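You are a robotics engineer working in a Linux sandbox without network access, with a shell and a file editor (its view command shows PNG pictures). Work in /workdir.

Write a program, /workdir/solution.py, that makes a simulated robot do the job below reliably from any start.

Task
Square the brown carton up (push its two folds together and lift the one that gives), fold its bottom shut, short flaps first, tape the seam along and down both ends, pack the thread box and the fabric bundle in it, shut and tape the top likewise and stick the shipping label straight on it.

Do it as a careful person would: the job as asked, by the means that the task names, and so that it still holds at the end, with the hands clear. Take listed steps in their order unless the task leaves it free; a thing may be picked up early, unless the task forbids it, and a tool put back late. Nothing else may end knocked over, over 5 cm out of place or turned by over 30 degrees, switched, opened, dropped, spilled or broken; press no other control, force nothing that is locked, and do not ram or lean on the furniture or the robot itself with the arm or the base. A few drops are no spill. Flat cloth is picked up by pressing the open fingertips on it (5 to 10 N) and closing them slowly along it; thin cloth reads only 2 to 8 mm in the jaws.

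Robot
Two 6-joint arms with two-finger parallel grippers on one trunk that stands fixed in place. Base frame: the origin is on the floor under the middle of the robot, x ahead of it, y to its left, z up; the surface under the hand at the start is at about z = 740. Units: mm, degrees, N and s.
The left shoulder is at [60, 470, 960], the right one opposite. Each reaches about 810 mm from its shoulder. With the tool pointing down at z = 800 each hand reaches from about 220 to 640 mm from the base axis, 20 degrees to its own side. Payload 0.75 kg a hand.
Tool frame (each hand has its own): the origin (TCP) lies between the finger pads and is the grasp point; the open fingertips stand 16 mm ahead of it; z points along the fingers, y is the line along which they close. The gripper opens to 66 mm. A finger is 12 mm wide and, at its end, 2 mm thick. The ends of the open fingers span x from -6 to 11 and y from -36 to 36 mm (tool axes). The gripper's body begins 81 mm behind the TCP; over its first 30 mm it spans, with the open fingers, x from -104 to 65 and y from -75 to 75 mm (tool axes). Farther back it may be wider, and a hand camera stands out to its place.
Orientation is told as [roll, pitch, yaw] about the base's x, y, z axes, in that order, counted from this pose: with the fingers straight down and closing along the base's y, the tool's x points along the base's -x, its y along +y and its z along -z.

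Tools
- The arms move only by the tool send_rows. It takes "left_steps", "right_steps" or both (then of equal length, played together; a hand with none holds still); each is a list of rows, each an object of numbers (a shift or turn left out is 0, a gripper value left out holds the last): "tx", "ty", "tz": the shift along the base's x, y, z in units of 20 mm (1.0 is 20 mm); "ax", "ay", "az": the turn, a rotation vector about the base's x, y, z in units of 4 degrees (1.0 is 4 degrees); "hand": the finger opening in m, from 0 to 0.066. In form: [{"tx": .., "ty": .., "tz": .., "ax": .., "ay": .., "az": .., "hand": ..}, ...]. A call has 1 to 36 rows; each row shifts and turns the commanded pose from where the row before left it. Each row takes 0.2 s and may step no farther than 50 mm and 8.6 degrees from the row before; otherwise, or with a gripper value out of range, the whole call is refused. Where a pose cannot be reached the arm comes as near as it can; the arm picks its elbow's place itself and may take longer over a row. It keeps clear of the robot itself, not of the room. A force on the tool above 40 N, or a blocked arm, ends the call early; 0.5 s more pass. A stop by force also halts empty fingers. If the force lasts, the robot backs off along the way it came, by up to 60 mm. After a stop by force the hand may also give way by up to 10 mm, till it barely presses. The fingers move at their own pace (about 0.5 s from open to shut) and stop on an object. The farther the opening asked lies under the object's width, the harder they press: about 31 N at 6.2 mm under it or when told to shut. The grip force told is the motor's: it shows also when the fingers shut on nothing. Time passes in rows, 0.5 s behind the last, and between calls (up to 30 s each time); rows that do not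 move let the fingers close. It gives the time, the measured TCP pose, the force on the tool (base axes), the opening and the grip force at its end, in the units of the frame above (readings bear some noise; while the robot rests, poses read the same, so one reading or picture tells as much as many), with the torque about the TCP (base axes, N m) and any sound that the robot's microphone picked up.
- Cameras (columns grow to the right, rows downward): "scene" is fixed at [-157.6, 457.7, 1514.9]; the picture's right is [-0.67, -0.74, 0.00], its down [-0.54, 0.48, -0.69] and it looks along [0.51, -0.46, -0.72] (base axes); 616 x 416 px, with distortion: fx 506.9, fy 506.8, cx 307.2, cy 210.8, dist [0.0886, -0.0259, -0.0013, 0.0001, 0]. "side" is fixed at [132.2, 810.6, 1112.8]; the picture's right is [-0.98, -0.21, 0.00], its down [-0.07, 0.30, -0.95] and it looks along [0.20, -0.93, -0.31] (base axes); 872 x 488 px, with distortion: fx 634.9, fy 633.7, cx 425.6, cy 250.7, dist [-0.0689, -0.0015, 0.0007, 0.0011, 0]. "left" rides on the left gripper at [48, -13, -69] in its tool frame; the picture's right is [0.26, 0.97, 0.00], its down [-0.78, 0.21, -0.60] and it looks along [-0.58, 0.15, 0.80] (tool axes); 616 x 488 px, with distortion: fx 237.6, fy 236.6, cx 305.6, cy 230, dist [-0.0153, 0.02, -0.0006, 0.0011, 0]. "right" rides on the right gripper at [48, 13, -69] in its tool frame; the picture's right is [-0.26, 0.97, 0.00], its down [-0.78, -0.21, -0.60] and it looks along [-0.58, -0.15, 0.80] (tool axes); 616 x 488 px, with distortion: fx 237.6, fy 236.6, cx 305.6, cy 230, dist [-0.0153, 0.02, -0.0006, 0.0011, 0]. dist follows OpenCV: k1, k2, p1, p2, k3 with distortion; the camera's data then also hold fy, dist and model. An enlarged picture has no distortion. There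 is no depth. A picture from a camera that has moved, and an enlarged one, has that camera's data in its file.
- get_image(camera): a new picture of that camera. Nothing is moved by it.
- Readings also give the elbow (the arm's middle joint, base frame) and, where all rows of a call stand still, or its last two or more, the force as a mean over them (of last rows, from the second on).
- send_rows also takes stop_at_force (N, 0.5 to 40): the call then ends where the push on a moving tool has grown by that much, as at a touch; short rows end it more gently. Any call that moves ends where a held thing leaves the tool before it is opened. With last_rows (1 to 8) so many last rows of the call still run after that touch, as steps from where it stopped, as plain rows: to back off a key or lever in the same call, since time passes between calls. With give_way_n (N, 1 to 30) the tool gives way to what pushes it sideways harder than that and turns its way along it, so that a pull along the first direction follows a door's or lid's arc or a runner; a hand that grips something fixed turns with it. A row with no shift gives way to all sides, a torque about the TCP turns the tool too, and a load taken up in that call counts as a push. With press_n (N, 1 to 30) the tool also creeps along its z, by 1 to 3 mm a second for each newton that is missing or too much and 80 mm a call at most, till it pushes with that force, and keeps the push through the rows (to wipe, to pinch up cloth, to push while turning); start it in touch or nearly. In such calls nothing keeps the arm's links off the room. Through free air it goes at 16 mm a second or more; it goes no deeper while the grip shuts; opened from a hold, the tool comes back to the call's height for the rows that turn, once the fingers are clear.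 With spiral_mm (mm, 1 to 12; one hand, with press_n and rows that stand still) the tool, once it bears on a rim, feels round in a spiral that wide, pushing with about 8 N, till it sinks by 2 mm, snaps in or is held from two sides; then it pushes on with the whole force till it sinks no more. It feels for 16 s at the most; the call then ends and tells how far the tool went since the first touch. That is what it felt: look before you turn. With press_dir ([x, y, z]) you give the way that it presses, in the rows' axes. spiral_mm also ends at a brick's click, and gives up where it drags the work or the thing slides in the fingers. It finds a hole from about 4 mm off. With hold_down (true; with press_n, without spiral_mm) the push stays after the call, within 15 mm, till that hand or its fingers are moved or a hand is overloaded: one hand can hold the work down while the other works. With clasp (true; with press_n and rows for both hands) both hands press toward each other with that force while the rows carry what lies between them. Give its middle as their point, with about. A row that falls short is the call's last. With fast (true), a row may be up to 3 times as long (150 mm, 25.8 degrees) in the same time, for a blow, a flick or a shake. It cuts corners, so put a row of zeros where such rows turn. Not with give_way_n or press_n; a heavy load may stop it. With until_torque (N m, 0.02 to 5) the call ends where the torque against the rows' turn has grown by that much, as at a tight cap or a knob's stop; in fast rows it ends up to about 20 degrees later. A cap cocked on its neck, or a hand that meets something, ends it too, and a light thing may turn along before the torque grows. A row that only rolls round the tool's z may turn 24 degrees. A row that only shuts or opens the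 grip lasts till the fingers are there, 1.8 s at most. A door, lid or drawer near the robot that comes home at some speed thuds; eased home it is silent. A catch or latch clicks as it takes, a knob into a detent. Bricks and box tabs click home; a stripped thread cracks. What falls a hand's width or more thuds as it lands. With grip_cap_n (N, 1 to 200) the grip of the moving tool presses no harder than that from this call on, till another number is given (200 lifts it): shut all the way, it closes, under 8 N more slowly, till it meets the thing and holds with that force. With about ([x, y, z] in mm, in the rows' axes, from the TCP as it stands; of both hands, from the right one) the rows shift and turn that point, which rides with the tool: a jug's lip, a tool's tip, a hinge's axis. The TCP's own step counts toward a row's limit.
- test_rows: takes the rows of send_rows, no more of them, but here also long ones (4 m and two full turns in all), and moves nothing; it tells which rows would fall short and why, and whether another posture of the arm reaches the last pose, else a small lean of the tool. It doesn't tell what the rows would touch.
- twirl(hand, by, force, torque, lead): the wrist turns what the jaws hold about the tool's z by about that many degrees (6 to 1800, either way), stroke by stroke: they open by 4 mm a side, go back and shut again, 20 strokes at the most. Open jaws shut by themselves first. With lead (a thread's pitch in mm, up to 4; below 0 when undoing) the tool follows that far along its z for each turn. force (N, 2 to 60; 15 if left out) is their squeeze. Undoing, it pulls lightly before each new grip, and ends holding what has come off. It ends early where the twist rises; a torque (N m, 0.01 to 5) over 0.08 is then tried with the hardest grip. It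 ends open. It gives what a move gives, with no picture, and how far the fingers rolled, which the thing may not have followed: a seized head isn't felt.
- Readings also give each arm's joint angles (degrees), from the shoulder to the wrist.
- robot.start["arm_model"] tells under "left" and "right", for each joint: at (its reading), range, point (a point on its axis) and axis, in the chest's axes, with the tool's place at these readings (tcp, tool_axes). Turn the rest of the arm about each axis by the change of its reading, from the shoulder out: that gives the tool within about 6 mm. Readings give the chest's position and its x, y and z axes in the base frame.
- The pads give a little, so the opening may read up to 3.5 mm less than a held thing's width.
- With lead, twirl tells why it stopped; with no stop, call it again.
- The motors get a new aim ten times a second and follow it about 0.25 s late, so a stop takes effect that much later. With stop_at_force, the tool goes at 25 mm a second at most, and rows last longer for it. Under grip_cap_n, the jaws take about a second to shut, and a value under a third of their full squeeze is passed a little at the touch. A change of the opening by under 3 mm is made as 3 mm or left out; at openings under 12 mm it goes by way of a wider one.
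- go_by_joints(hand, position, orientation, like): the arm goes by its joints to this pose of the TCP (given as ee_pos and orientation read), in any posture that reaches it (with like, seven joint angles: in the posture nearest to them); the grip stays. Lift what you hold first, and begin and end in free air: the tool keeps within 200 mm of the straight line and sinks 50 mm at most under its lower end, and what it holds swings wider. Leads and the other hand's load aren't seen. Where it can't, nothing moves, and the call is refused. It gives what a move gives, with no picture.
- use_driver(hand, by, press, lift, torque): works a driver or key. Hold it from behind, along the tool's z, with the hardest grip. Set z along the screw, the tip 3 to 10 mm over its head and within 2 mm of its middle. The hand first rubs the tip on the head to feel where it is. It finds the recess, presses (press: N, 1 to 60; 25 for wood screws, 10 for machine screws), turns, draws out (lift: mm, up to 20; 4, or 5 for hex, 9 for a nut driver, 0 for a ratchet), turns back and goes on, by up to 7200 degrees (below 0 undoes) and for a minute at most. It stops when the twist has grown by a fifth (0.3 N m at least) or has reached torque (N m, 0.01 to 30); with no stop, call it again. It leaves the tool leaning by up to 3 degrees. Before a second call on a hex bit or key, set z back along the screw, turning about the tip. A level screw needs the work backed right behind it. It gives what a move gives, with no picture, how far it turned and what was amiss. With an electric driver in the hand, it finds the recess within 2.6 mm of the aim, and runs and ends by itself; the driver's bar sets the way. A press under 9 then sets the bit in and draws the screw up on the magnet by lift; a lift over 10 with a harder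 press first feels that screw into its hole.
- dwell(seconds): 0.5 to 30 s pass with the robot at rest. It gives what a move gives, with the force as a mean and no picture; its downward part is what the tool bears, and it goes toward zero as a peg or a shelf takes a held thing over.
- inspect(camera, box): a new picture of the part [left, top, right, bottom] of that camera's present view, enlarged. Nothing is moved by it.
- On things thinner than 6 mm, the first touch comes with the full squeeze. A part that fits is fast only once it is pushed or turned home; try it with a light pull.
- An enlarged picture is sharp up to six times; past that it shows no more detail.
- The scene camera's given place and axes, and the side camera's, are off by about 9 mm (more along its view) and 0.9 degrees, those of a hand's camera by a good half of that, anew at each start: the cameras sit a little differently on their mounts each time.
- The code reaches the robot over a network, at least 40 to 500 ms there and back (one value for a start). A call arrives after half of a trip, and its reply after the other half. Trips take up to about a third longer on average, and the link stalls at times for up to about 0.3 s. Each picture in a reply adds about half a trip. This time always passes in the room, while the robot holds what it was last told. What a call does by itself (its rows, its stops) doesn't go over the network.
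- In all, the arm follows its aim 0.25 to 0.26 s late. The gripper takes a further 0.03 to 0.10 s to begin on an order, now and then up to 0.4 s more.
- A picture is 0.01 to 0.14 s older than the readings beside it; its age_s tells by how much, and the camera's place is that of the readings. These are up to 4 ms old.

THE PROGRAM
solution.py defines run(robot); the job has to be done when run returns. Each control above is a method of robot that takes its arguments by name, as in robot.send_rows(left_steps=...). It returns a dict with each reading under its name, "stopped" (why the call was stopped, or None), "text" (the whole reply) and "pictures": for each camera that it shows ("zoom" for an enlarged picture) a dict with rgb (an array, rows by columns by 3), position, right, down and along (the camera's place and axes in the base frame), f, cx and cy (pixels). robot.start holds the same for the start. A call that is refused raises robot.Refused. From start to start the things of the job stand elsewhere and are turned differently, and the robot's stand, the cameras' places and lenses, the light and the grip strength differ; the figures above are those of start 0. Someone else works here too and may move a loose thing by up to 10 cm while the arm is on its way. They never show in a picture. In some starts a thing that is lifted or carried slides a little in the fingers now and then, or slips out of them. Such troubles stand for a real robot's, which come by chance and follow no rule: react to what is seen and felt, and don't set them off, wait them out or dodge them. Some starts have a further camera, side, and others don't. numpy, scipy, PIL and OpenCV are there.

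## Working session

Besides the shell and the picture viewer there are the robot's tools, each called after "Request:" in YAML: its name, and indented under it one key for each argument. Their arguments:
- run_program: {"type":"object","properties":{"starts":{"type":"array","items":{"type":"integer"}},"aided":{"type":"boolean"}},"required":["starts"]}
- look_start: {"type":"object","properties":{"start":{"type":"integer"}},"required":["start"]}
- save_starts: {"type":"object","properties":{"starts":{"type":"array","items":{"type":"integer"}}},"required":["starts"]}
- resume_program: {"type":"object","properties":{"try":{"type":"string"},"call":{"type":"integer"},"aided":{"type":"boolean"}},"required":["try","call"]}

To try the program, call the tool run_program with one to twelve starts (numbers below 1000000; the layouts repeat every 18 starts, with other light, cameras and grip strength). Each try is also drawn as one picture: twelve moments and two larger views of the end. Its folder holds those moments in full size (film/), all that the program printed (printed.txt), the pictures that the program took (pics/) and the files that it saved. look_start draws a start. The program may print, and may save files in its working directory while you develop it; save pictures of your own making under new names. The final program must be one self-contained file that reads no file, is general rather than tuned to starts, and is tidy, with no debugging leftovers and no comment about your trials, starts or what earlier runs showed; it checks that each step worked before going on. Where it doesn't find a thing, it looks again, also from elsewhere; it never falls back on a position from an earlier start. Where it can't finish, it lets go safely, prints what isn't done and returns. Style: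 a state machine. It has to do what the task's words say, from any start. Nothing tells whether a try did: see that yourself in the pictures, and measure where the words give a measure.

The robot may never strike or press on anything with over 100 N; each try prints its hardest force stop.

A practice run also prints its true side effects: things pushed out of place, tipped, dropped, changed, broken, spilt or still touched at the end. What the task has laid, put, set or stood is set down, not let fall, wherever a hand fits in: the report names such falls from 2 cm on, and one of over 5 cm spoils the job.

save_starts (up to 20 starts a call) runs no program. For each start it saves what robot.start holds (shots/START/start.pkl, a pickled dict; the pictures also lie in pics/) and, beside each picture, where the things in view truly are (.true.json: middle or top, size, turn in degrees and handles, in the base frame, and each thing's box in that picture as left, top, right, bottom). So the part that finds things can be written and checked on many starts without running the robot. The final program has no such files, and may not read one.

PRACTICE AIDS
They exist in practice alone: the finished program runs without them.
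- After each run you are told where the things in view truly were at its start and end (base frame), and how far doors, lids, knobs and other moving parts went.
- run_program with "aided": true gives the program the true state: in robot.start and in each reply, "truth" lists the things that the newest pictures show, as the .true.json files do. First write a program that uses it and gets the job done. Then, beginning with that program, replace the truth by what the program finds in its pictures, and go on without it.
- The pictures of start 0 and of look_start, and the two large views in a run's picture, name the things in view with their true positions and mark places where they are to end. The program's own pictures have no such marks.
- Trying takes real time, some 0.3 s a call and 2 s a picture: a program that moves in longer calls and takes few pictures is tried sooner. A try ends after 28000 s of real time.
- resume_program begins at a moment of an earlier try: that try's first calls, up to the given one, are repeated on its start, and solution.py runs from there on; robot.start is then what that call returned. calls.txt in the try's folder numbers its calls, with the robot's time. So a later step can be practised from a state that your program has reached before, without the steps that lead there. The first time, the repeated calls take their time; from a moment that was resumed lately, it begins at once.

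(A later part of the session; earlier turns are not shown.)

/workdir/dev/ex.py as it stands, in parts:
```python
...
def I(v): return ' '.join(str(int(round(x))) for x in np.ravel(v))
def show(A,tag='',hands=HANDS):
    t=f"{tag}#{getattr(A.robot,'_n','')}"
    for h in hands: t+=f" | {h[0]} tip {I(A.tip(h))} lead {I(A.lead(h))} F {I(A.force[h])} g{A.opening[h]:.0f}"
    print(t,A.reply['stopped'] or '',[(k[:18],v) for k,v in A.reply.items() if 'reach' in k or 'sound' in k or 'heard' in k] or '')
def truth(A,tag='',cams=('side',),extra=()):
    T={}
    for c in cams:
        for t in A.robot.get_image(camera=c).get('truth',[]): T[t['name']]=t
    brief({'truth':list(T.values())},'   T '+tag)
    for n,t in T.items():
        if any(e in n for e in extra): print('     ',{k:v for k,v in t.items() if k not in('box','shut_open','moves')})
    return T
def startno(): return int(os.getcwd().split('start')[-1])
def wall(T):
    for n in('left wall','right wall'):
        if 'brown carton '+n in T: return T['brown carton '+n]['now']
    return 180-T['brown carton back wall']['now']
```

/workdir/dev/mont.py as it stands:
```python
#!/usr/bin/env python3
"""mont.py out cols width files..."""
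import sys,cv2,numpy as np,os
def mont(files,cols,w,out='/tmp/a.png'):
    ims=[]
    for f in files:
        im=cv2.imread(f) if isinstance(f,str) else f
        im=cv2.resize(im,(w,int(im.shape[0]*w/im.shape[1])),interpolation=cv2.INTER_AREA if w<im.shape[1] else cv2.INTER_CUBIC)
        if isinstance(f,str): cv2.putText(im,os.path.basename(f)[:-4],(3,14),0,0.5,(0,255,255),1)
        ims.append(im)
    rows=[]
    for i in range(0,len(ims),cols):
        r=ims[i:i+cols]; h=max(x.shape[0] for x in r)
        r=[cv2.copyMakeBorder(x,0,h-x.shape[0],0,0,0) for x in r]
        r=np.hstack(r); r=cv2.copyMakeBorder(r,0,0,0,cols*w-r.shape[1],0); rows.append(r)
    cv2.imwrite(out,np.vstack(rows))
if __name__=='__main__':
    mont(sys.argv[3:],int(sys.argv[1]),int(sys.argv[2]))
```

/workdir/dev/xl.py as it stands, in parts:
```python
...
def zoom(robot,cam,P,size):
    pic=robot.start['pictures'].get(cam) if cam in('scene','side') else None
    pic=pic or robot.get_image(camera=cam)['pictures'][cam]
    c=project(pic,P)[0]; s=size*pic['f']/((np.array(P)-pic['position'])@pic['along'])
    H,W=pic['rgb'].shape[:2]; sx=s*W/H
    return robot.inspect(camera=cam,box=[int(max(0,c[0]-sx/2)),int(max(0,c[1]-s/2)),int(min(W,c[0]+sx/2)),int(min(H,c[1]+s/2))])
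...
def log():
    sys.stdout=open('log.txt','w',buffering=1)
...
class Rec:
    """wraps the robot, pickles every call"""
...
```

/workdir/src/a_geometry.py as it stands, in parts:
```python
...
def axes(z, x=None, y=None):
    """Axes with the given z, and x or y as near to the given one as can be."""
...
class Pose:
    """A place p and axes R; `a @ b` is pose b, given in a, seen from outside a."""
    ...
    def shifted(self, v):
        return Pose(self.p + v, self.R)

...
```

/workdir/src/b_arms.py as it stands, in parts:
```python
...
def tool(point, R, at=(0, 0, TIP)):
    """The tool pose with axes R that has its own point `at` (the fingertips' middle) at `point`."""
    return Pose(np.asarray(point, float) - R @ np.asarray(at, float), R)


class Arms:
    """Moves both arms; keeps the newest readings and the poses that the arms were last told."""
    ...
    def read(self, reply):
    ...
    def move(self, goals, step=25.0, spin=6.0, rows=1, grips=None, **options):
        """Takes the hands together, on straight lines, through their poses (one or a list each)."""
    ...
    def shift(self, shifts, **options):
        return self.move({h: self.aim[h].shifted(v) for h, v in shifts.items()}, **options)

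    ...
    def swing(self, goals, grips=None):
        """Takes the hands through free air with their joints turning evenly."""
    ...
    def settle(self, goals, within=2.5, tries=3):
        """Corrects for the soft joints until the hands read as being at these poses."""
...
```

Request:
run_program:
  starts: [0]
  aided: true

```text
start 0: the program ran to its end; ended at 120 s after 100 calls; force stops 3, the hardest at 40 N; side effects: none; picture: runs/019_start0/film.png
truly, at the start (base frame, mm): brown carton middle [345.0, 10.0, 742.0], turned -90.0 degrees; thread box middle [261.0, 295.0, 762.0], turned -78.0 degrees; brown carton inside top [300.0, 10.0, 818.0], turned -90.0 degrees; fabric bundle middle [465.0, -490.0, 759.0], turned 2.0 degrees; shipping label middle [485.0, 275.0, 815.0], turned -90.0 degrees; label feeder middle [511.0, 275.0, 777.0], turned -90.0 degrees; brown carton back wall middle [345.0, -140.0, 751.0], turned to 178.0 degrees (shut 90.0, open 0.0); brown carton back bottom flap middle [256.0, -140.0, 751.0], turned to 0.0 degrees (shut 90.0, open 0.0); brown carton back top flap middle [434.0, -140.0, 751.0], turned to 0.0 degrees (shut 90.0, open 0.0); brown carton left top flap middle [430.0, 40.0, 748.0], turned to 0.0 degrees (shut 90.0, open 0.0); brown carton front bottom flap middle [256.0, 10.0, 742.0], turned to 0.0 degrees (shut 90.0, open 0.0); brown carton left wall middle [345.0, 40.0, 748.0], turned to 2.0 degrees (shut 90.0, open 0.0); brown carton front top flap middle [434.0, 10.0, 742.0], turned to 0.0 degrees (shut 90.0, open 0.0); brown carton left bottom flap middle [260.0, 40.0, 748.0], turned to 0.0 degrees (shut 90.0, open 0.0); red tape gun middle [374.0, -366.0, 769.0], turned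 10.0 degrees; leaflet middle [704.0, -65.0, 873.0], turned -90.0 degrees
truly, at the end (base frame, mm): brown carton middle [350.0, 27.0, 742.0], turned -91.0 degrees; thread box middle [261.0, 295.0, 762.0], turned -78.0 degrees; brown carton inside top [305.0, 28.0, 818.0], turned -91.0 degrees; fabric bundle middle [465.0, -490.0, 759.0], turned 2.0 degrees; shipping label middle [485.0, 275.0, 815.0], turned -90.0 degrees; red tape gun middle [374.0, -372.0, 769.0], turned 10.0 degrees; brown carton left wall middle [350.0, 57.0, 748.0], turned to 2.0 degrees (shut 90.0, open 0.0); brown carton left top flap middle [435.0, 55.0, 748.0], turned to 0.0 degrees (shut 90.0, open 0.0); brown carton left bottom flap middle [265.0, 59.0, 748.0], turned to 0.0 degrees (shut 90.0, open 0.0); brown carton front top flap middle [439.0, 25.0, 742.0], turned to 0.0 degrees (shut 90.0, open 0.0); brown carton front bottom flap middle [261.0, 29.0, 742.0], turned to 0.0 degrees (shut 90.0, open 0.0); brown carton back wall middle [347.0, -123.0, 751.0], turned to 178.0 degrees (shut 90.0, open 0.0); brown carton right bottom flap middle [261.0, -152.0, 744.0], turned to -0.1 degrees (shut 90.0, open 0.0); label feeder middle [511.0, 275.0, 777.0], turned -90.0 degrees; brown carton back top flap middle [436.0, -125.0, 751.0], turned to 0.3 degrees (shut 90.0, open 0.0); brown carton back bottom flap middle [258.0, -121.0, 751.0], turned to 0.3 degrees (shut 90.0, open 0.0)
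truly, parts that move: brown carton back wall turns from 90 (shut) to 0 (open) degrees: 178 at the start, 172.6 to 178 on the way, 178 at the end; brown carton back bottom flap turns from 90 (shut) to 0 (open) degrees: 0 at the start, 0 to 0.3 on the way, 0.3 at the end; brown carton back top flap turns from 90 (shut) to 0 (open) degrees: 0 at the start, 0 to 0.3 on the way, 0.3 at the end; brown carton left top flap turns from 90 (shut) to 0 (open) degrees: 0 at the start, 0 to 0 on the way, 0 at the end; brown carton front bottom flap turns from 90 (shut) to 0 (open) degrees: 0 at the start, 0 to 0.1 on the way, 0 at the end; brown carton left wall turns from 90 (shut) to 0 (open) degrees: 2 at the start, 2 to 7.4 on the way, 2 at the end; brown carton front top flap turns from 90 (shut) to 0 (open) degrees: 0 at the start, 0 to 0.1 on the way, 0 at the end; brown carton left bottom flap turns from 90 (shut) to 0 (open) degrees: 0 at the start, 0 to 0 on the way, 0 at the end
```

```bash
cd /workdir; for d in $(ls -d runs/* | tail -1); do cut -c1-150 $d/log.txt | sed -E 's/ [a-z]+fK?=.*//; s/ g[0-9]+//g'; done
```

```text
   T  C[345.0, 10.0, 742.0] yaw-90.0 tilt0 bwK=178
VARIANT 15 15 1
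down#5 | l tip 344 135 740 lead 0 0 -10 F 0 1 11 | r tip 346 -229 749 lead 1 1 -11 F -2 -4 14  
in#6 | l tip 344 118 740 lead 0 -6 -5 F -7 11 8 | r tip 345 -220 749 lead 2 6 -5 F -7 -7 2  
push#7 | l tip 345 120 740 lead -1 -7 -5 F -7 12 6 | r tip 346 -216 749 lead 1 1 -5 F -11 -19 11  
lift#8 | l tip 346 122 739 lead -3 -10 -5 F -4 15 11 | r tip 339 -211 760 lead 7 -3 16 F -3 -19 -7  
f16#9 | l tip 349 125 739 lead -5 -12 -4 F -3 17 13 | r tip 342 -208 762 lead 4 -6 13 F -5 -27 -4  
   T  C[347.0, 12.0, 746.0] yaw-91.0 tilt2 bwK=178 lw=2
f19#11 | l tip 349 125 739 lead -5 -13 -4 F -3 18 13 | r tip 343 -208 763 lead 3 -7 13 F -7 -30 -3  
   T  C[347.0, 12.0, 746.0] yaw-91.0 tilt3 bwK=178 lw=2
f22#13 | l tip 349 126 739 lead -6 -13 -4 F -4 19 14 | r tip 344 -207 764 lead 2 -7 12 F -6 -31 -1  
   T  C[347.0, 13.0, 747.0] yaw-91.0 tilt3 bwK=178 lw=2
f25#15 | l tip 350 127 739 lead -6 -14 -5 F -2 21 16 | r tip 346 -207 765 lead 1 -8 11 F -8 -35 -1  
   T  C[348.0, 13.0, 747.0] yaw-91.0 tilt3 bwK=178 lw=2
f28#17 | l tip 350 127 740 lead 0 0 0 F -2 2 3 | r tip 346 -207 765 lead 0 0 0 F -1 1 0 stopped in row 5 (right hand): the force on the tool p
   T  C[349.0, 14.0, 747.0] yaw-91.0 tilt3 bwK=178 lw=2
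   T after C[349.0, 14.0, 742.0] yaw-91.0 tilt0 lw=2
VARIANT -5 15 1
down#26 | l tip 348 140 739 lead -3 2 -8 F -2 3 10 | r tip 350 -223 749 lead -3 -1 -10 F -1 -4 15  
in#27 | l tip 348 121 740 lead -2 -1 -4 F -7 11 4 | r tip 349 -217 749 lead -2 6 -5 F -8 -12 10  
push#28 | l tip 349 123 740 lead -4 -4 -4 F -5 12 5 | r tip 349 -213 749 lead -2 3 -5 F -12 -20 13  
lift#29 | l tip 352 127 740 lead -6 -7 -4 F -4 15 7 | r tip 343 -208 759 lead 4 -3 18 F -2 -17 -10  
f16#30 | l tip 354 131 740 lead -9 -11 -3 F -3 17 12 | r tip 346 -204 762 lead 1 -7 14 F -6 -26 -4  
   T  C[351.0, 16.0, 746.0] yaw-92.0 tilt2 bwK=178 lw=2
f19#32 | l tip 355 132 740 lead -10 -12 -3 F -2 17 12 | r tip 348 -203 764 lead -1 -8 13 F -7 -29 -1  
   T  C[352.0, 18.0, 746.0] yaw-92.0 tilt3 bwK=178 lw=2
f22#34 | l tip 356 134 740 lead -10 -14 -3 F -2 19 13 | r tip 350 -201 765 lead -2 -10 11 F -8 -33 0  
   T  C[353.0, 19.0, 747.0] yaw-92.0 tilt3 bwK=178 lw=2
f25#36 | l tip 356 135 740 lead -11 -15 -3 F -2 20 14 | r tip 351 -200 766 lead -4 -11 10 F -8 -34 1  
   T  C[353.0, 20.0, 747.0] yaw-92.0 tilt3 bwK=178 lw=2
f28#38 | l tip 357 137 740 lead -12 -16 -3 F -2 22 16 | r tip 352 -198 767 lead -5 -13 9 F -10 -38 4  
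   T  C[354.0, 22.0, 747.0] yaw-92.0 tilt3 bwK=178 lw=2
   T after C[351.0, 18.0, 742.0] yaw-92.0 tilt0 lw=2 bwK=178
VARIANT 15 -8 0
down#47 | l tip 351 142 740 lead 10 18 -5 F -1 2 9 | r tip 351 -257 741 lead -4 -7 -16 F 2 2 15  
in#48 | l tip 351 128 740 lead 9 11 0 F -9 12 7 | r tip 351 -253 741 lead -4 3 -11 F -8 -14 10  
push#49 | l tip 351 128 740 lead 9 11 0 F -8 13 6 | r tip 351 -253 742 lead -4 2 -12 F -11 -23 15  
lift#50 | l tip 352 129 739 lead 8 9 0 F -5 14 10 | r tip 346 -251 753 lead 0 -1 9 F 0 -18 -8  
f16#51 | l tip 354 132 740 lead 6 7 0 F -5 16 12 | r tip 350 -248 758 lead -4 -3 4 F -2 -27 -2  
   T  C[351.0, 19.0, 746.0] yaw-92.0 tilt2 lw=2 bwK=178
f19#53 | l tip 354 132 739 lead 6 7 0 F -6 18 14 | r tip 351 -247 759 lead -5 -4 3 F -5 -31 0  
   T  C[351.0, 20.0, 746.0] yaw-92.0 tilt3 lw=2 bwK=178
f22#55 | l tip 355 133 740 lead 5 6 0 F -6 18 15 | r tip 352 -246 760 lead -6 -5 2 F -4 -32 0  
   T  C[352.0, 20.0, 747.0] yaw-91.0 tilt3 lw=2 bwK=178
f25#57 | l tip 355 134 740 lead 5 5 0 F -4 20 15 | r tip 353 -245 762 lead -7 -6 0 F -4 -34 2  
   T  C[353.0, 21.0, 747.0] yaw-91.0 tilt3 lw=2 bwK=178
f28#59 | l tip 355 134 740 lead 0 0 0 F -3 3 3 | r tip 354 -244 763 lead 0 0 0 F 2 1 1 stopped in row 2 (right hand): the force on the tool pa
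   T  C[353.0, 21.0, 742.0] yaw-91.0 tilt0 lw=2 bwK=178
   T after C[353.0, 21.0, 742.0] yaw-91.0 tilt0 lw=2
VARIANT 15 5 0
down#68 | l tip 352 145 740 lead -3 3 -8 F 2 0 9 | r tip 353 -255 740 lead -4 -1 -13 F 1 -1 12  
in#69 | l tip 352 129 740 lead -2 -4 -3 F -8 11 5 | r tip 352 -249 741 lead -3 7 -8 F -7 -12 5  
push#70 | l tip 352 130 740 lead -2 -5 -3 F -6 12 7 | r tip 353 -248 740 lead -4 5 -8 F -11 -20 12  
lift#71 | l tip 354 132 740 lead -4 -7 -3 F -4 14 11 | r tip 347 -245 754 lead 1 2 11 F -1 -18 -9  
f16#72 | l tip 354 133 740 lead -4 -8 -3 F -4 15 11 | r tip 349 -243 756 lead -1 0 8 F -4 -27 -2  
   T  C[353.0, 20.0, 742.0] yaw-92.0 tilt0 lw=7 bwK=173
   T after C[350.0, 17.0, 742.0] yaw-92.0 tilt0 lw=2
VARIANT -5 -8 0
down#83 | l tip 348 144 742 lead 2 4 -1 F -6 8 4 | r tip 349 -259 741 lead -3 -3 -16 F -5 -3 13  
in#84 | l tip 352 127 744 lead -1 -1 2 F -7 14 3 | r tip 349 -254 741 lead -3 6 -11 F -9 -14 6  
push#85 | l tip 352 128 745 lead -2 -1 2 F -5 11 4 | r tip 349 -253 742 lead -4 5 -11 F -11 -22 12  
lift#86 | l tip 355 132 745 lead -4 -5 2 F -2 15 5 | r tip 345 -248 754 lead 0 0 9 F -1 -17 -9  
f16#87 | l tip 358 137 744 lead -7 -11 3 F -2 17 8 | r tip 349 -243 760 lead -4 -6 3 F -6 -27 -2  
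   T  C[347.0, 24.0, 747.0] yaw-91.0 tilt3 lw=2
f19#89 | l tip 359 139 744 lead -8 -12 3 F -2 20 11 | r tip 350 -241 762 lead -5 -8 1 F -7 -31 0  
   T  C[348.0, 25.0, 747.0] yaw-91.0 tilt3 lw=2
f22#91 | l tip 359 139 744 lead -8 -13 3 F -2 20 11 | r tip 351 -240 763 lead -6 -9 0 F -7 -34 2  
   T  C[348.0, 26.0, 747.0] yaw-91.0 tilt3 lw=2
f25#93 | l tip 360 141 744 lead -9 -14 3 F -2 22 12 | r tip 353 -238 764 lead -7 -11 -2 F -8 -35 4  
   T  C[349.0, 27.0, 748.0] yaw-91.0 tilt3 lw=2
f28#95 | l tip 361 141 744 lead 0 0 0 F 4 -5 0 | r tip 353 -238 765 lead 0 0 0 F 0 2 0 stopped in row 3 (right hand): the force on the tool pa
   T  C[350.0, 27.0, 742.0] yaw-91.0 tilt0 lw=2
   T after C[350.0, 27.0, 742.0] yaw-91.0 tilt0 lw=2
```

```bash
cd /workdir
cat > solution.py <<'EOF'
exec(open('/workdir/dev/ex.py').read())
def run(robot):
    log(); robot=Rec(robot); A=Arms(robot)
    def lean(h,t,x): return axes((0,-SIDE[h]*sin(t),-cos(t)),x=x)
    T=truth(A)
    V=[[(10,5),(10,-5),(0,5),(20,5),(10,15)],[(5,10),(15,10),(5,0),(15,0),(0,15)]][startno()//18]
    for tl,tr in V:
        c=T['brown carton']['centre']; X=c[0]; yL=c[1]+107; yR=c[1]-257; print('VARIANT',tl,tr)
        g={'left':tool((X,yL+18,800),lean('left',tl,-EY)),'right':tool((X,yR-18,800),lean('right',tr,EY))}
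        A.swing({h:p.shifted((0,0,50)) for h,p in g.items()},grips={'left':56,'right':56})
        g={h:p.shifted((0,0,-45)) for h,p in g.items()}; A.move(g,step=14); A.settle(g)
        A.shift({h:(0,0,-17+g[h].p[2]-A.at[h].p[2]) for h in HANDS},step=5)
        A.shift({'left':(0,-26,4),'right':(0,12,5)},step=5); show(A,'in')
        A.shift({'right':(0,0,0)},rows=6,press_n=14,press_dir=[0,1,0],hold_down=True)
        for i,(f,dz) in enumerate([(14,30),(17,0),(17,15),(17,15),(17,15),(17,15),(21,0)]):
            ok=A.shift({'right':(0,0,dz)},rows=7,press_n=f,press_dir=[0,1,0],hold_down=True)
            T={t['name']:t for t in robot.get_image(camera='side')['truth']}
            print('  f',f,'L',I(A.tip('left')),'R',I(A.tip('right')),'tilt',T['brown carton']['tilt'],'wall',wall(T))
            if wall(T)>4 or not ok: break
        A.move({'right':A.aim['right'].shifted((0,0,752-A.tip('right')[2]-20))},press_n=5,press_dir=[0,1,0],step=6)
        A.shift({'right':(0,-16,0)},step=8); A.shift({'left':(0,20,25)}); A.shift({'right':(0,0,80),'left':(0,0,60)})
        A.robot.send_rows(left_steps=[{}],right_steps=[{}]); A.aim={h:A.at[h].shifted((0,0,8)) for h in HANDS}
        T=truth(A,'after')
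EOF
```

```text
(no output)
```

Request:
run_program:
  starts: [0,18]
  aided: true

```text
start 0: the program ran to its end; ended at 120 s after 98 calls; force stops 0; side effects: none; picture: runs/020_start0/film.png
truly, at the start (base frame, mm): brown carton middle [345.0, 10.0, 742.0], turned -90.0 degrees; thread box middle [261.0, 295.0, 762.0], turned -78.0 degrees; brown carton inside top [300.0, 10.0, 818.0], turned -90.0 degrees; fabric bundle middle [465.0, -490.0, 759.0], turned 2.0 degrees; shipping label middle [485.0, 275.0, 815.0], turned -90.0 degrees; label feeder middle [511.0, 275.0, 777.0], turned -90.0 degrees; brown carton back wall middle [345.0, -140.0, 751.0], turned to 178.0 degrees (shut 90.0, open 0.0); brown carton back bottom flap middle [256.0, -140.0, 751.0], turned to 0.0 degrees (shut 90.0, open 0.0); brown carton back top flap middle [434.0, -140.0, 751.0], turned to 0.0 degrees (shut 90.0, open 0.0); brown carton left top flap middle [430.0, 40.0, 748.0], turned to 0.0 degrees (shut 90.0, open 0.0); brown carton front bottom flap middle [256.0, 10.0, 742.0], turned to 0.0 degrees (shut 90.0, open 0.0); brown carton left wall middle [345.0, 40.0, 748.0], turned to 2.0 degrees (shut 90.0, open 0.0); brown carton front top flap middle [434.0, 10.0, 742.0], turned to 0.0 degrees (shut 90.0, open 0.0); brown carton left bottom flap middle [260.0, 40.0, 748.0], turned to 0.0 degrees (shut 90.0, open 0.0); red tape gun middle [374.0, -366.0, 769.0], turned 10.0 degrees; leaflet middle [704.0, -65.0, 873.0], turned -90.0 degrees
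truly, at the end (base frame, mm): brown carton middle [321.0, -13.0, 742.0], turned -92.0 degrees; thread box middle [261.0, 295.0, 762.0], turned -78.0 degrees; brown carton inside top [276.0, -11.0, 818.0], turned -92.0 degrees; fabric bundle middle [465.0, -490.0, 759.0], turned 2.0 degrees; shipping label middle [485.0, 275.0, 815.0], turned -90.0 degrees; brown carton left wall middle [322.0, 18.0, 749.0], turned to 2.7 degrees (shut 90.0, open 0.0); red tape gun middle [378.0, -384.0, 769.0], turned 10.0 degrees; brown carton back wall middle [316.0, -162.0, 753.0], turned to 177.3 degrees (shut 90.0, open 0.0); brown carton left bottom flap middle [237.0, 20.0, 749.0], turned to -0.1 degrees (shut 90.0, open 0.0); brown carton left top flap middle [406.0, 15.0, 749.0], turned to -0.0 degrees (shut 90.0, open 0.0); brown carton back top flap middle [405.0, -165.0, 753.0], turned to 0.0 degrees (shut 90.0, open 0.0); brown carton back bottom flap middle [228.0, -160.0, 753.0], turned to -0.1 degrees (shut 90.0, open 0.0); brown carton front bottom flap middle [232.0, -10.0, 742.0], turned to 0.5 degrees (shut 90.0, open 0.0); brown carton front top flap middle [409.0, -15.0, 742.0], turned to 0.3 degrees (shut 90.0, open 0.0); label feeder middle [511.0, 275.0, 777.0], turned -90.0 degrees; long border strip middle [365.0, -570.0, 750.0], turned -1.0 degrees
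truly, parts that move: brown carton back wall turns from 90 (shut) to 0 (open) degrees: 178 at the start, 163.3 to 178 on the way, 177.3 at the end; brown carton back bottom flap turns from 90 (shut) to 0 (open) degrees: 0 at the start, -0.1 to 0 on the way, -0.1 at the end; brown carton back top flap turns from 90 (shut) to 0 (open) degrees: 0 at the start, 0 to 0 on the way, 0 at the end; brown carton left top flap turns from 90 (shut) to 0 (open) degrees: 0 at the start, 0 to 0 on the way, -0 at the end; brown carton front bottom flap turns from 90 (shut) to 0 (open) degrees: 0 at the start, 0 to 0.7 on the way, 0.5 at the end; brown carton left wall turns from 90 (shut) to 0 (open) degrees: 2 at the start, 2 to 16.8 on the way, 2.7 at the end; brown carton front top flap turns from 90 (shut) to 0 (open) degrees: 0 at the start, 0 to 0.4 on the way, 0.3 at the end; brown carton left bottom flap turns from 90 (shut) to 0 (open) degrees: 0 at the start, -0.1 to 0 on the way, -0.1 at the end

start 18: the program ran to its end; ended at 152 s after 122 calls; force stops 0; side effects: none; picture: runs/020_start18/film.png
truly, at the start (base frame, mm): brown carton middle [345.0, 10.0, 742.0], turned -90.0 degrees; thread box middle [261.0, 295.0, 762.0], turned -78.0 degrees; brown carton inside top [300.0, 10.0, 818.0], turned -90.0 degrees; fabric bundle middle [465.0, -490.0, 759.0], turned 2.0 degrees; shipping label middle [485.0, 275.0, 815.0], turned -90.0 degrees; brown carton back wall middle [345.0, -140.0, 751.0], turned to 178.0 degrees (shut 90.0, open 0.0); brown carton right wall middle [345.0, -170.0, 744.0], turned to 2.0 degrees (shut 90.0, open 0.0); brown carton back bottom flap middle [256.0, -140.0, 751.0], turned to 0.0 degrees (shut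 90.0, open 0.0); brown carton right bottom flap middle [260.0, -170.0, 744.0], turned to -0.0 degrees (shut 90.0, open 0.0); brown carton back top flap middle [434.0, -140.0, 751.0], turned to 0.0 degrees (shut 90.0, open 0.0); brown carton right top flap middle [430.0, -170.0, 744.0], turned to -0.0 degrees (shut 90.0, open 0.0); label feeder middle [511.0, 275.0, 777.0], turned -90.0 degrees; brown carton front bottom flap middle [256.0, 10.0, 742.0], turned to 0.0 degrees (shut 90.0, open 0.0); brown carton left wall middle [345.0, 40.0, 748.0], turned to 2.0 degrees (shut 90.0, open 0.0); brown carton front top flap middle [434.0, 10.0, 742.0], turned to 0.0 degrees (shut 90.0, open 0.0); brown carton left bottom flap middle [260.0, 40.0, 748.0], turned to 0.0 degrees (shut 90.0, open 0.0)
truly, at the end (base frame, mm): brown carton middle [334.0, -19.0, 742.0], turned -91.0 degrees; thread box middle [261.0, 295.0, 762.0], turned -78.0 degrees; brown carton inside top [290.0, -18.0, 818.0], turned -91.0 degrees; fabric bundle middle [465.0, -490.0, 759.0], turned 2.0 degrees; shipping label middle [485.0, 275.0, 815.0], turned -90.0 degrees; brown carton right wall middle [331.0, -200.0, 744.0], turned to 2.0 degrees (shut 90.0, open 0.0); brown carton left wall middle [335.0, 11.0, 748.0], turned to 2.0 degrees (shut 90.0, open 0.0); red tape gun middle [378.0, -397.0, 769.0], turned 10.0 degrees; brown carton back wall middle [331.0, -169.0, 751.0], turned to 178.0 degrees (shut 90.0, open 0.0); brown carton left bottom flap middle [250.0, 12.0, 748.0], turned to 0.0 degrees (shut 90.0, open 0.0); brown carton right bottom flap middle [246.0, -198.0, 744.0], turned to 0.0 degrees (shut 90.0, open 0.0); brown carton left top flap middle [420.0, 9.0, 748.0], turned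 to 0.0 degrees (shut 90.0, open 0.0); brown carton back bottom flap middle [242.0, -167.0, 751.0], turned to 0.0 degrees (shut 90.0, open 0.0); brown carton back top flap middle [420.0, -171.0, 751.0], turned to 0.0 degrees (shut 90.0, open 0.0); brown carton front bottom flap middle [245.0, -18.0, 742.0], turned to 0.2 degrees (shut 90.0, open 0.0); brown carton front top flap middle [423.0, -21.0, 742.0], turned to 0.2 degrees (shut 90.0, open 0.0)
truly, parts that move: brown carton back wall turns from 90 (shut) to 0 (open) degrees: 178 at the start, 172.8 to 178 on the way, 178 at the end; brown carton right wall turns from 90 (shut) to 0 (open) degrees: 2 at the start, 2 to 7.2 on the way, 2 at the end; brown carton back bottom flap turns from 90 (shut) to 0 (open) degrees: 0 at the start, 0 to 0 on the way, 0 at the end; brown carton right bottom flap turns from 90 (shut) to 0 (open) degrees: -0 at the start, -0 to -0 on the way, 0 at the end; brown carton back top flap turns from 90 (shut) to 0 (open) degrees: 0 at the start, 0 to 0 on the way, 0 at the end; brown carton right top flap turns from 90 (shut) to 0 (open) degrees: -0 at the start, -0 to 0.1 on the way, 0.1 at the end; brown carton front bottom flap turns from 90 (shut) to 0 (open) degrees: 0 at the start, 0 to 0.2 on the way, 0.2 at the end; brown carton left wall turns from 90 (shut) to 0 (open) degrees: 2 at the start, 2 to 7.2 on the way, 2 at the end
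```

```bash
cd /workdir; for d in $(ls -d runs/* | tail -2); do cut -c1-150 $d/log.txt | sed -E 's/ [a-z]+fK?=.*//; s/ g[0-9]+//g'; done
```

```text
   T  C[345.0, 10.0, 742.0] yaw-90.0 tilt0 bwK=178
VARIANT 10 5
in#6 | l tip 345 117 739 lead -1 -8 -5 F -7 14 6 | r tip 343 -262 741 lead 2 8 -6 F -7 -12 8  
  f 14 L 348 120 739 R 335 -258 752 tilt 1 wall 2.0
  f 17 L 349 121 739 R 337 -256 754 tilt 0 wall 6.4
   T after C[340.0, 6.0, 742.0] yaw-91.0 tilt0 lw=2 bwK=178
VARIANT 10 -5
in#22 | l tip 342 114 739 lead -8 -5 -9 F -8 15 6 | r tip 339 -266 741 lead -6 4 -5 F -7 -13 8  
  f 14 L 344 116 739 R 332 -263 753 tilt 2 wall 2.0
  f 17 L 346 120 739 R 335 -259 756 tilt 2 wall 2.0
  f 17 L 347 120 739 R 335 -257 766 tilt 0 wall 10.6
   T after C[330.0, 7.0, 742.0] yaw-90.0 tilt0 lw=2 bwK=178
VARIANT 0 5
in#40 | l tip 330 114 739 lead -7 -3 -9 F -8 16 6 | r tip 329 -265 741 lead -5 3 -5 F -8 -15 11  
  f 14 L 332 117 739 R 321 -261 752 tilt 2 wall 2.0
  f 17 L 334 120 739 R 323 -258 755 tilt 2 wall 2.0
  f 17 L 335 121 739 R 322 -256 763 tilt 3 wall 2.0
  f 17 L 335 122 739 R 324 -255 778 tilt 6 wall 2.1
  f 17 L 335 122 739 R 325 -252 794 tilt 8 wall 2.1
  f 17 L 335 122 739 R 327 -249 810 tilt 11 wall 2.0
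  f 21 L 335 122 739 R 328 -248 812 tilt 11 wall 2.0
   T after C[330.0, 2.0, 742.0] yaw-91.0 tilt0 lw=2 bwK=178
VARIANT 20 5
in#66 | l tip 330 108 740 lead -5 -2 -11 F -8 16 10 | r tip 329 -270 740 lead -6 3 -4 F -8 -14 8  
  f 14 L 330 108 740 R 323 -269 753 tilt 2 wall 2.0
  f 17 L 330 108 740 R 324 -268 755 tilt 0 wall 6.9
   T after C[329.0, -5.0, 742.0] yaw-92.0 tilt0 lw=2 bwK=178
VARIANT 10 15
in#83 | l tip 327 100 739 lead -5 -2 -8 F -8 11 4 | r tip 326 -278 741 lead -9 3 -7 F -8 -16 16  
  f 14 L 332 104 739 R 314 -272 753 tilt 2 wall 2.0
  f 17 L 333 106 739 R 316 -270 754 tilt 2 wall 2.0
  f 17 L 333 106 739 R 315 -269 764 tilt 3 wall 2.0
  f 17 L 334 106 739 R 316 -265 781 tilt 0 wall 16.8
   T after C[321.0, -13.0, 742.0] yaw-92.0 tilt0 lw=3 bwK=177
   T  C[345.0, 10.0, 742.0] yaw-90.0 tilt0 bwK=178 rw=2
VARIANT 5 10
in#6 | l tip 344 116 739 lead 0 -8 -4 F -7 14 6 | r tip 344 -262 741 lead -1 8 -7 F -8 -15 10  
  f 14 L 345 118 739 R 336 -260 752 tilt 2 wall 2.0
  f 17 L 346 119 739 R 338 -258 754 tilt 2 wall 2.0
  f 17 L 346 120 739 R 337 -257 764 tilt 3 wall 2.0
  f 17 L 346 120 739 R 339 -255 779 tilt 6 wall 2.0
  f 17 L 346 120 739 R 340 -253 794 tilt 8 wall 2.0
  f 17 L 346 120 739 R 341 -250 810 tilt 11 wall 2.0
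  f 21 L 347 120 739 R 343 -250 812 tilt 11 wall 2.0
   T after C[345.0, 2.0, 742.0] yaw-92.0 tilt0 rw=2 lw=2 bwK=178
VARIANT 15 10
in#32 | l tip 347 109 740 lead -6 -1 -11 F -8 14 9 | r tip 345 -270 741 lead -8 4 -5 F -8 -16 13  
  f 14 L 348 111 740 R 337 -265 752 tilt 2 wall 2.0
  f 17 L 350 113 740 R 339 -263 755 tilt 2 wall 2.0
  f 17 L 350 113 740 R 338 -262 763 tilt 3 wall 2.1
  f 17 L 350 113 740 R 339 -261 778 tilt 6 wall 2.1
  f 17 L 350 114 740 R 340 -259 793 tilt 8 wall 2.1
  f 17 L 351 114 740 R 342 -256 810 tilt 11 wall 2.1
  f 21 L 351 114 740 R 344 -255 812 tilt 11 wall 2.1
   T after C[337.0, -3.0, 742.0] yaw-91.0 tilt0 rw=2 lw=2 bwK=178
VARIANT 5 0
in#58 | l tip 339 107 739 lead -10 -6 -10 F -8 20 9 | r tip 332 -273 740 lead -6 1 -2 F -9 -9 6  
  f 14 L 339 107 739 R 328 -272 754 tilt 2 wall 2.0
  f 17 L 340 107 739 R 329 -271 756 tilt 2 wall 2.0
  f 17 L 340 108 739 R 328 -270 766 tilt 4 wall 2.0
  f 17 L 340 108 739 R 329 -268 781 tilt 6 wall 2.0
  f 17 L 340 108 739 R 331 -266 797 tilt 9 wall 2.0
  f 17 L 340 108 739 R 333 -263 812 tilt 11 wall 2.0
  f 21 L 340 108 739 R 335 -262 815 tilt 12 wall 2.0
   T after C[339.0, -9.0, 742.0] yaw-91.0 tilt0 rw=2 lw=2 bwK=178
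VARIANT 15 0
in#84 | l tip 340 98 740 lead -6 -4 -10 F -9 14 7 | r tip 339 -281 740 lead -6 4 -6 F -6 -14 8  
  f 14 L 341 99 739 R 332 -278 753 tilt 2 wall 2.0
  f 17 L 343 101 740 R 334 -276 756 tilt 0 wall 7.2
   T after C[335.0, -13.0, 742.0] yaw-91.0 tilt0 rw=2 lw=2 bwK=178
VARIANT 0 15
in#101 | l tip 335 92 739 lead -6 0 -10 F -7 12 4 | r tip 332 -288 741 lead -8 3 -7 F -10 -16 17  
  f 14 L 337 95 739 R 324 -282 753 tilt 2 wall 2.0
  f 17 L 339 99 739 R 326 -279 755 tilt 2 wall 2.0
  f 17 L 340 100 739 R 325 -277 765 tilt 4 wall 2.0
  f 17 L 340 100 739 R 326 -275 781 tilt 6 wall 2.0
  f 17 L 341 101 739 R 327 -272 796 tilt 9 wall 2.0
  f 17 L 341 102 739 R 329 -269 811 tilt 11 wall 2.1
  f 21 L 341 102 739 R 331 -268 813 tilt 12 wall 2.0
   T after C[334.0, -19.0, 742.0] yaw-91.0 tilt0 rw=2 lw=2 bwK=178
```

```bash
cd /workdir
cat > solution.py <<'EOF'
exec(open('/workdir/dev/ex.py').read())
def lean(h,t,x): return axes((0,-SIDE[h]*sin(t),-cos(t)),x=x)
def down(A,g,grips):
    A.swing({h:p.shifted((0,0,50)) for h,p in g.items()},grips=grips)
    g={h:p.shifted((0,0,-45)) for h,p in g.items()}; A.move(g,step=14); A.settle(g)
    A.shift({h:(0,0,-17+g[h].p[2]-A.at[h].p[2]) for h in g},step=5)
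def run(robot):
    log(); robot=Rec(robot); A=Arms(robot)
    T=truth(A); LOW=(2.5,-33,TIP)
    c=T['brown carton']['centre']; X=c[0]; yL=c[1]+107; yR=c[1]-257
    down(A,{'left':tool((X,yL+18,800),lean('left',18,-EY)),'right':tool((X,yR-18,800),lean('right',3,EY))},{'left':56,'right':56})
    A.shift({'left':(0,-26,4),'right':(0,12,5)},step=5); show(A,'in')
    A.shift({'right':(0,0,0)},rows=6,press_n=14,press_dir=[0,1,0],hold_down=True)
    for f,dz in[(14,30),(18,0),(18,12)]: A.shift({'right':(0,0,dz)},rows=7,press_n=f,press_dir=[0,1,0],hold_down=True)
    show(A,'snap'); T=truth(A); A.aim['right']=A.at['right'].shifted((0,4,10))
    yB=T['brown carton']['centre'][1]-105
    def R(t): return vec(X,yB-150*cos(t),743.5+150*sin(t))
    t0=wall(T); off=A.at['right'].p-R(t0); print(off)
    A.move({'right':[Pose(R(t)+off+(0,0,8),A.aim['right'].R) for t in np.arange(t0+5,66,5)]},step=14); show(A,'65'); T=truth(A)
    A.move({'right':[Pose(R(t)+off+(0,-12,0),A.aim['right'].R) for t in np.arange(60,14,-5)]},step=20); A.shift({'right':(0,-10,60)}); T=truth(A,'rest')
    for tmax in(100,115,130,145):
        c=T['brown carton']['centre']; X=c[0]; yL=c[1]+107; yB=c[1]-105; t0=wall(T)
        if t0>85: break
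        if tmax>100:
            down(A,{'left':tool((X,yL+14,800),lean('left',20,-EY))},{'left':56}); A.shift({'left':(0,-14,4)},step=5)
        def vee(t,tau,s):
            Rt=lean('right',tau,-EX); corner=R(t)+3.5*vec(0,-sin(t),-cos(t))
            return tool(corner+s*(Rt[:,2] if t<90-tau else vec(0,cos(t),-sin(t))),Rt,LOW)
        p=vee(t0,28,12); A.swing({'right':p.shifted((0,-22,50))},grips={'right':66}); A.move({'right':p.shifted((0,-18,-5))},step=15)
        A.move({'right':[vee(t,28,12).shifted((0,0,6)) for t in np.linspace(t0,72,8)]},step=14); show(A,'72'); truth(A)
        A.move({'right':vee(73,28,34).shifted((0,0,-20))},step=8); show(A,'clamp'); truth(A)
        A.shift({'left':(0,30,30)}); A.shift({'left':(0,60,110)}); truth(A,'left gone')
        ts=np.arange(78,tmax+1,4.); tau=np.interp(ts,[78,130],[28,16])
        A.move({'right':[vee(t,a,68*sin(a)/sin(t)+2).shifted((0,0,-18)) for t,a in zip(ts,tau)]},step=12); show(A,f'to {tmax}'); truth(A)
        zoom(robot,'scene',(X,-40,830),400)
        A.shift({'right':(0,-40,50)},step=10); A.shift({'right':(0,-90,50)},step=20); T=truth(A,'rest')
EOF
```

```text
(no output)
```

Request:
run_program:
  starts: [0]
  aided: true

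```text
start 0: the program ran to its end; ended at 123 s after 91 calls; force stops 0; side effects: none; picture: runs/021_start0/film.png
truly, at the start (base frame, mm): brown carton middle [345.0, 10.0, 742.0], turned -90.0 degrees; thread box middle [261.0, 295.0, 762.0], turned -78.0 degrees; brown carton inside top [300.0, 10.0, 818.0], turned -90.0 degrees; fabric bundle middle [465.0, -490.0, 759.0], turned 2.0 degrees; shipping label middle [485.0, 275.0, 815.0], turned -90.0 degrees; label feeder middle [511.0, 275.0, 777.0], turned -90.0 degrees; brown carton back wall middle [345.0, -140.0, 751.0], turned to 178.0 degrees (shut 90.0, open 0.0); brown carton back bottom flap middle [256.0, -140.0, 751.0], turned to 0.0 degrees (shut 90.0, open 0.0); brown carton back top flap middle [434.0, -140.0, 751.0], turned to 0.0 degrees (shut 90.0, open 0.0); brown carton left top flap middle [430.0, 40.0, 748.0], turned to 0.0 degrees (shut 90.0, open 0.0); brown carton front bottom flap middle [256.0, 10.0, 742.0], turned to 0.0 degrees (shut 90.0, open 0.0); brown carton left wall middle [345.0, 40.0, 748.0], turned to 2.0 degrees (shut 90.0, open 0.0); brown carton front top flap middle [434.0, 10.0, 742.0], turned to 0.0 degrees (shut 90.0, open 0.0); brown carton left bottom flap middle [260.0, 40.0, 748.0], turned to 0.0 degrees (shut 90.0, open 0.0); red tape gun middle [374.0, -366.0, 769.0], turned 10.0 degrees; leaflet middle [704.0, -65.0, 873.0], turned -90.0 degrees
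truly, at the end (base frame, mm): brown carton middle [345.0, -11.0, 742.0], turned -92.0 degrees; thread box middle [261.0, 295.0, 762.0], turned -78.0 degrees; brown carton inside top [301.0, -9.0, 818.0], turned -92.0 degrees; fabric bundle middle [465.0, -490.0, 759.0], turned 2.0 degrees; shipping label middle [485.0, 275.0, 815.0], turned -90.0 degrees; brown carton back wall middle [340.0, -160.0, 761.0], turned to 174.1 degrees (shut 90.0, open 0.0); brown carton back top flap middle [429.0, -163.0, 761.0], turned to 0.0 degrees (shut 90.0, open 0.0); brown carton back bottom flap middle [251.0, -157.0, 761.0], turned to 0.0 degrees (shut 90.0, open 0.0); brown carton left wall middle [347.0, 20.0, 753.0], turned to 5.9 degrees (shut 90.0, open 0.0); brown carton front top flap middle [434.0, -14.0, 742.0], turned to 0.4 degrees (shut 90.0, open 0.0); brown carton left top flap middle [431.0, 17.0, 753.0], turned to 0.0 degrees (shut 90.0, open 0.0); label feeder middle [511.0, 275.0, 777.0], turned -90.0 degrees; brown carton front bottom flap middle [257.0, -8.0, 742.0], turned to 0.2 degrees (shut 90.0, open 0.0); brown carton left bottom flap middle [262.0, 23.0, 753.0], turned to 0.0 degrees (shut 90.0, open 0.0); red tape gun middle [374.0, -366.0, 769.0], turned 10.0 degrees; leaflet middle [704.0, -65.0, 873.0], turned -90.0 degrees
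truly, parts that move: brown carton back wall turns from 90 (shut) to 0 (open) degrees: 178 at the start, 105.3 to 178 on the way, 174.1 at the end; brown carton back bottom flap turns from 90 (shut) to 0 (open) degrees: 0 at the start, 0 to 0 on the way, 0 at the end; brown carton back top flap turns from 90 (shut) to 0 (open) degrees: 0 at the start, 0 to 0 on the way, 0 at the end; brown carton left top flap turns from 90 (shut) to 0 (open) degrees: 0 at the start, 0 to 0 on the way, 0 at the end; brown carton front bottom flap turns from 90 (shut) to 0 (open) degrees: 0 at the start, 0 to 0.2 on the way, 0.2 at the end; brown carton left wall turns from 90 (shut) to 0 (open) degrees: 2 at the start, 2 to 74.7 on the way, 5.9 at the end; brown carton front top flap turns from 90 (shut) to 0 (open) degrees: 0 at the start, 0 to 0.4 on the way, 0.4 at the end; brown carton left bottom flap turns from 90 (shut) to 0 (open) degrees: 0 at the start, 0 to 0 on the way, 0 at the end
```

```bash
cd /workdir; d=$(ls -d runs/* | tail -1); cut -c1-170 $d/log.txt | sed -E 's/ [a-z]+fK?=.*//; s/ g[0-9]+//g';  python3 dev/mont.py 4 450 $d/pics/*zoom.png
```

```text
   T  C[345.0, 10.0, 742.0] yaw-90.0 tilt0 bwK=178
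in#6 | l tip 346 117 740 lead -1 -8 -6 F -7 14 7 | r tip 342 -262 741 lead 3 8 -6 F -8 -11 6  
snap#10 | l tip 347 119 739 lead -2 -10 -6 F -5 16 13 | r tip 339 -257 762 lead 5 2 15 F -2 -28 -7  
   T  C[345.0, 6.0, 742.0] yaw-91.0 tilt0 lw=10 bwK=170
[-5.5 -9.4  9.3]
65#12 | l tip 347 119 740 lead -3 -10 -6 F -2 11 10 | r tip 344 -152 887 lead -5 -20 -7 F -8 -12 -1  
   T  C[347.0, 3.0, 745.0] yaw-90.0 tilt1 lw=75 rw=75
   T rest C[345.0, 4.0, 742.0] yaw-91.0 tilt0 lw=25
72#19 | l tip 346 114 740 lead -1 -5 -6 F -2 6 8 | r tip 348 -94 902 lead -2 -23 -7 F -10 -9 0  
   T  C[344.0, 0.0, 742.0] yaw-91.0 tilt0 lw=19
clamp#21 | l tip 346 114 740 lead -1 -5 -6 F -2 6 8 | r tip 351 -82 861 lead -5 -26 -11 F 4 2 5  
   T  C[344.0, 0.0, 742.0] yaw-91.0 tilt0 lw=19 bwK=161
   T left gone C[344.0, 0.0, 742.0] yaw-91.0 tilt0 bwK=161
to 100#26 | l tip 343 200 869 lead 1 -1 5 F 8 -6 -5 | r tip 348 -34 865 lead -2 -22 -6 F -10 -12 -1  
   T  C[344.0, 0.0, 742.0] yaw-91.0 tilt0 bwK=161 lw=19
   T rest C[344.0, 0.0, 742.0] yaw-91.0 tilt0 bwK=161
72#39 | l tip 344 111 740 lead 0 -4 -6 F -4 6 5 | r tip 348 -97 901 lead -3 -24 -5 F -10 -8 -1  
   T  C[346.0, -3.0, 742.0] yaw-92.0 tilt0 lw=14
clamp#41 | l tip 344 111 740 lead 0 -3 -6 F -3 6 6 | r tip 350 -85 861 lead -5 -27 -11 F 4 1 4  
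   T  C[346.0, -3.0, 742.0] yaw-92.0 tilt0 lw=14 bwK=166
   T left gone C[346.0, -3.0, 742.0] yaw-92.0 tilt0 bwK=166
to 115#46 | l tip 343 198 869 lead 1 0 5 F 7 -5 -5 | r tip 348 -3 855 lead -3 -24 -4 F -10 -13 0  
   T  C[346.0, -3.0, 742.0] yaw-92.0 tilt0 lw=14
   T rest C[346.0, -3.0, 742.0] yaw-92.0 tilt0 bwK=166
72#59 | l tip 346 106 740 lead -1 -3 -6 F -3 5 8 | r tip 350 -100 900 lead -3 -24 -5 F -10 -8 -1  
   T  C[346.0, -7.0, 742.0] yaw-92.0 tilt0 lw=10
clamp#61 | l tip 345 106 740 lead -1 -3 -6 F -3 6 8 | r tip 353 -88 860 lead -6 -28 -11 F 3 0 5  
   T  C[346.0, -7.0, 742.0] yaw-92.0 tilt0 lw=10
   T left gone C[346.0, -7.0, 742.0] yaw-92.0 tilt0 bwK=170
to 130#66 | l tip 342 194 869 lead 2 0 5 F 7 -6 -4 | r tip 349 25 836 lead -2 -24 -4 F -12 -15 0  
   T  C[346.0, -7.0, 742.0] yaw-92.0 tilt0 lw=10
   T rest C[346.0, -7.0, 742.0] yaw-92.0 tilt0 bwK=170
72#79 | l tip 346 102 740 lead 0 -2 -5 F -4 6 6 | r tip 349 -103 899 lead -2 -25 -3 F -10 -7 -2  
   T  C[345.0, -11.0, 742.0] yaw-92.0 tilt0 lw=6
clamp#81 | l tip 346 102 740 lead -1 -2 -5 F -5 6 6 | r tip 353 -92 860 lead -6 -28 -10 F 3 2 4  
   T  C[345.0, -11.0, 742.0] yaw-92.0 tilt0 lw=6
   T left gone C[345.0, -11.0, 742.0] yaw-92.0 tilt0 bwK=174
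to 145#86 | l tip 343 190 869 lead 2 0 6 F 6 -5 -5 | r tip 349 34 812 lead -2 -23 -2 F -10 -16 1  
   T  C[345.0, -11.0, 742.0] yaw-92.0 tilt0 lw=6
   T rest C[345.0, -11.0, 742.0] yaw-92.0 tilt0 bwK=174
```

View /tmp/a.png

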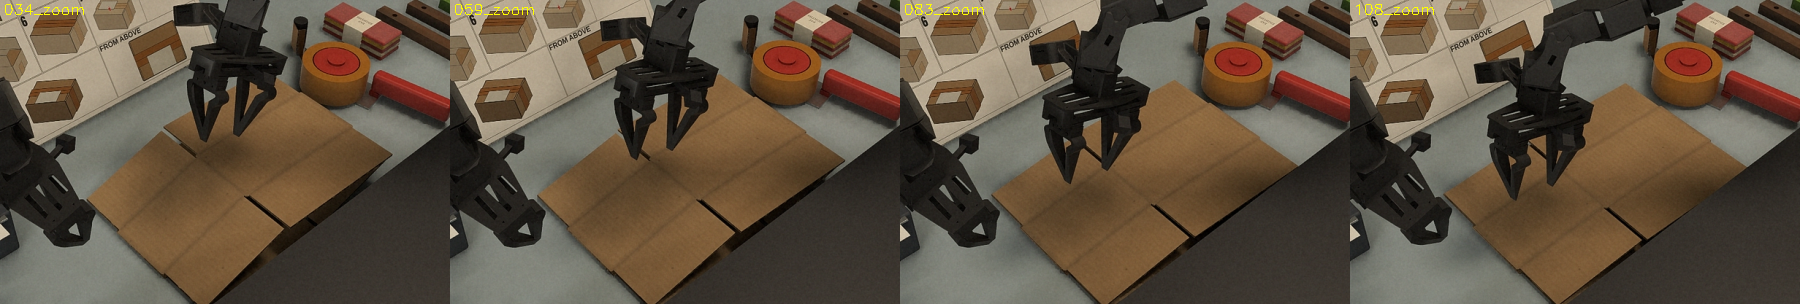

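```bash
cd /workdir
python3 - <<'EOF'
s=open('solution.py').read()
a=s.index("    A.shift({'right':(0,0,0)},rows=6,press_n=14"); b=s.index("    for tmax in")
s=s[:a]+'''    y0=A.at['right'].p[1]; A.shift({'right':(0,20,0)},step=5); show(A,'push')
    A.shift({'right':(0,0,30)},step=5); show(A,'lift'); A.shift({'right':(0,8,0)},step=3); A.shift({'right':(0,0,12)},step=4)
    show(A,'snap'); T=truth(A)
    yB=T['brown carton']['centre'][1]-105
    def R(t): return vec(X,yB-150*cos(t),743.5+150*sin(t))
    t0=wall(T); off=A.at['right'].p-R(t0); print(off)
    A.move({'right':[Pose(R(t)+off+(0,0,8),A.aim['right'].R) for t in np.arange(35,69,5)]},step=14); show(A,'65'); T=truth(A)
    A.move({'right':[Pose(R(t)+off+(0,-12,0),A.aim['right'].R) for t in np.arange(60,14,-5)]},step=20); A.shift({'right':(0,-10,60)}); T=truth(A,'rest')
'''+s[b:]
open('solution.py','w').write(s)
EOF
```

```text
(no output)
```

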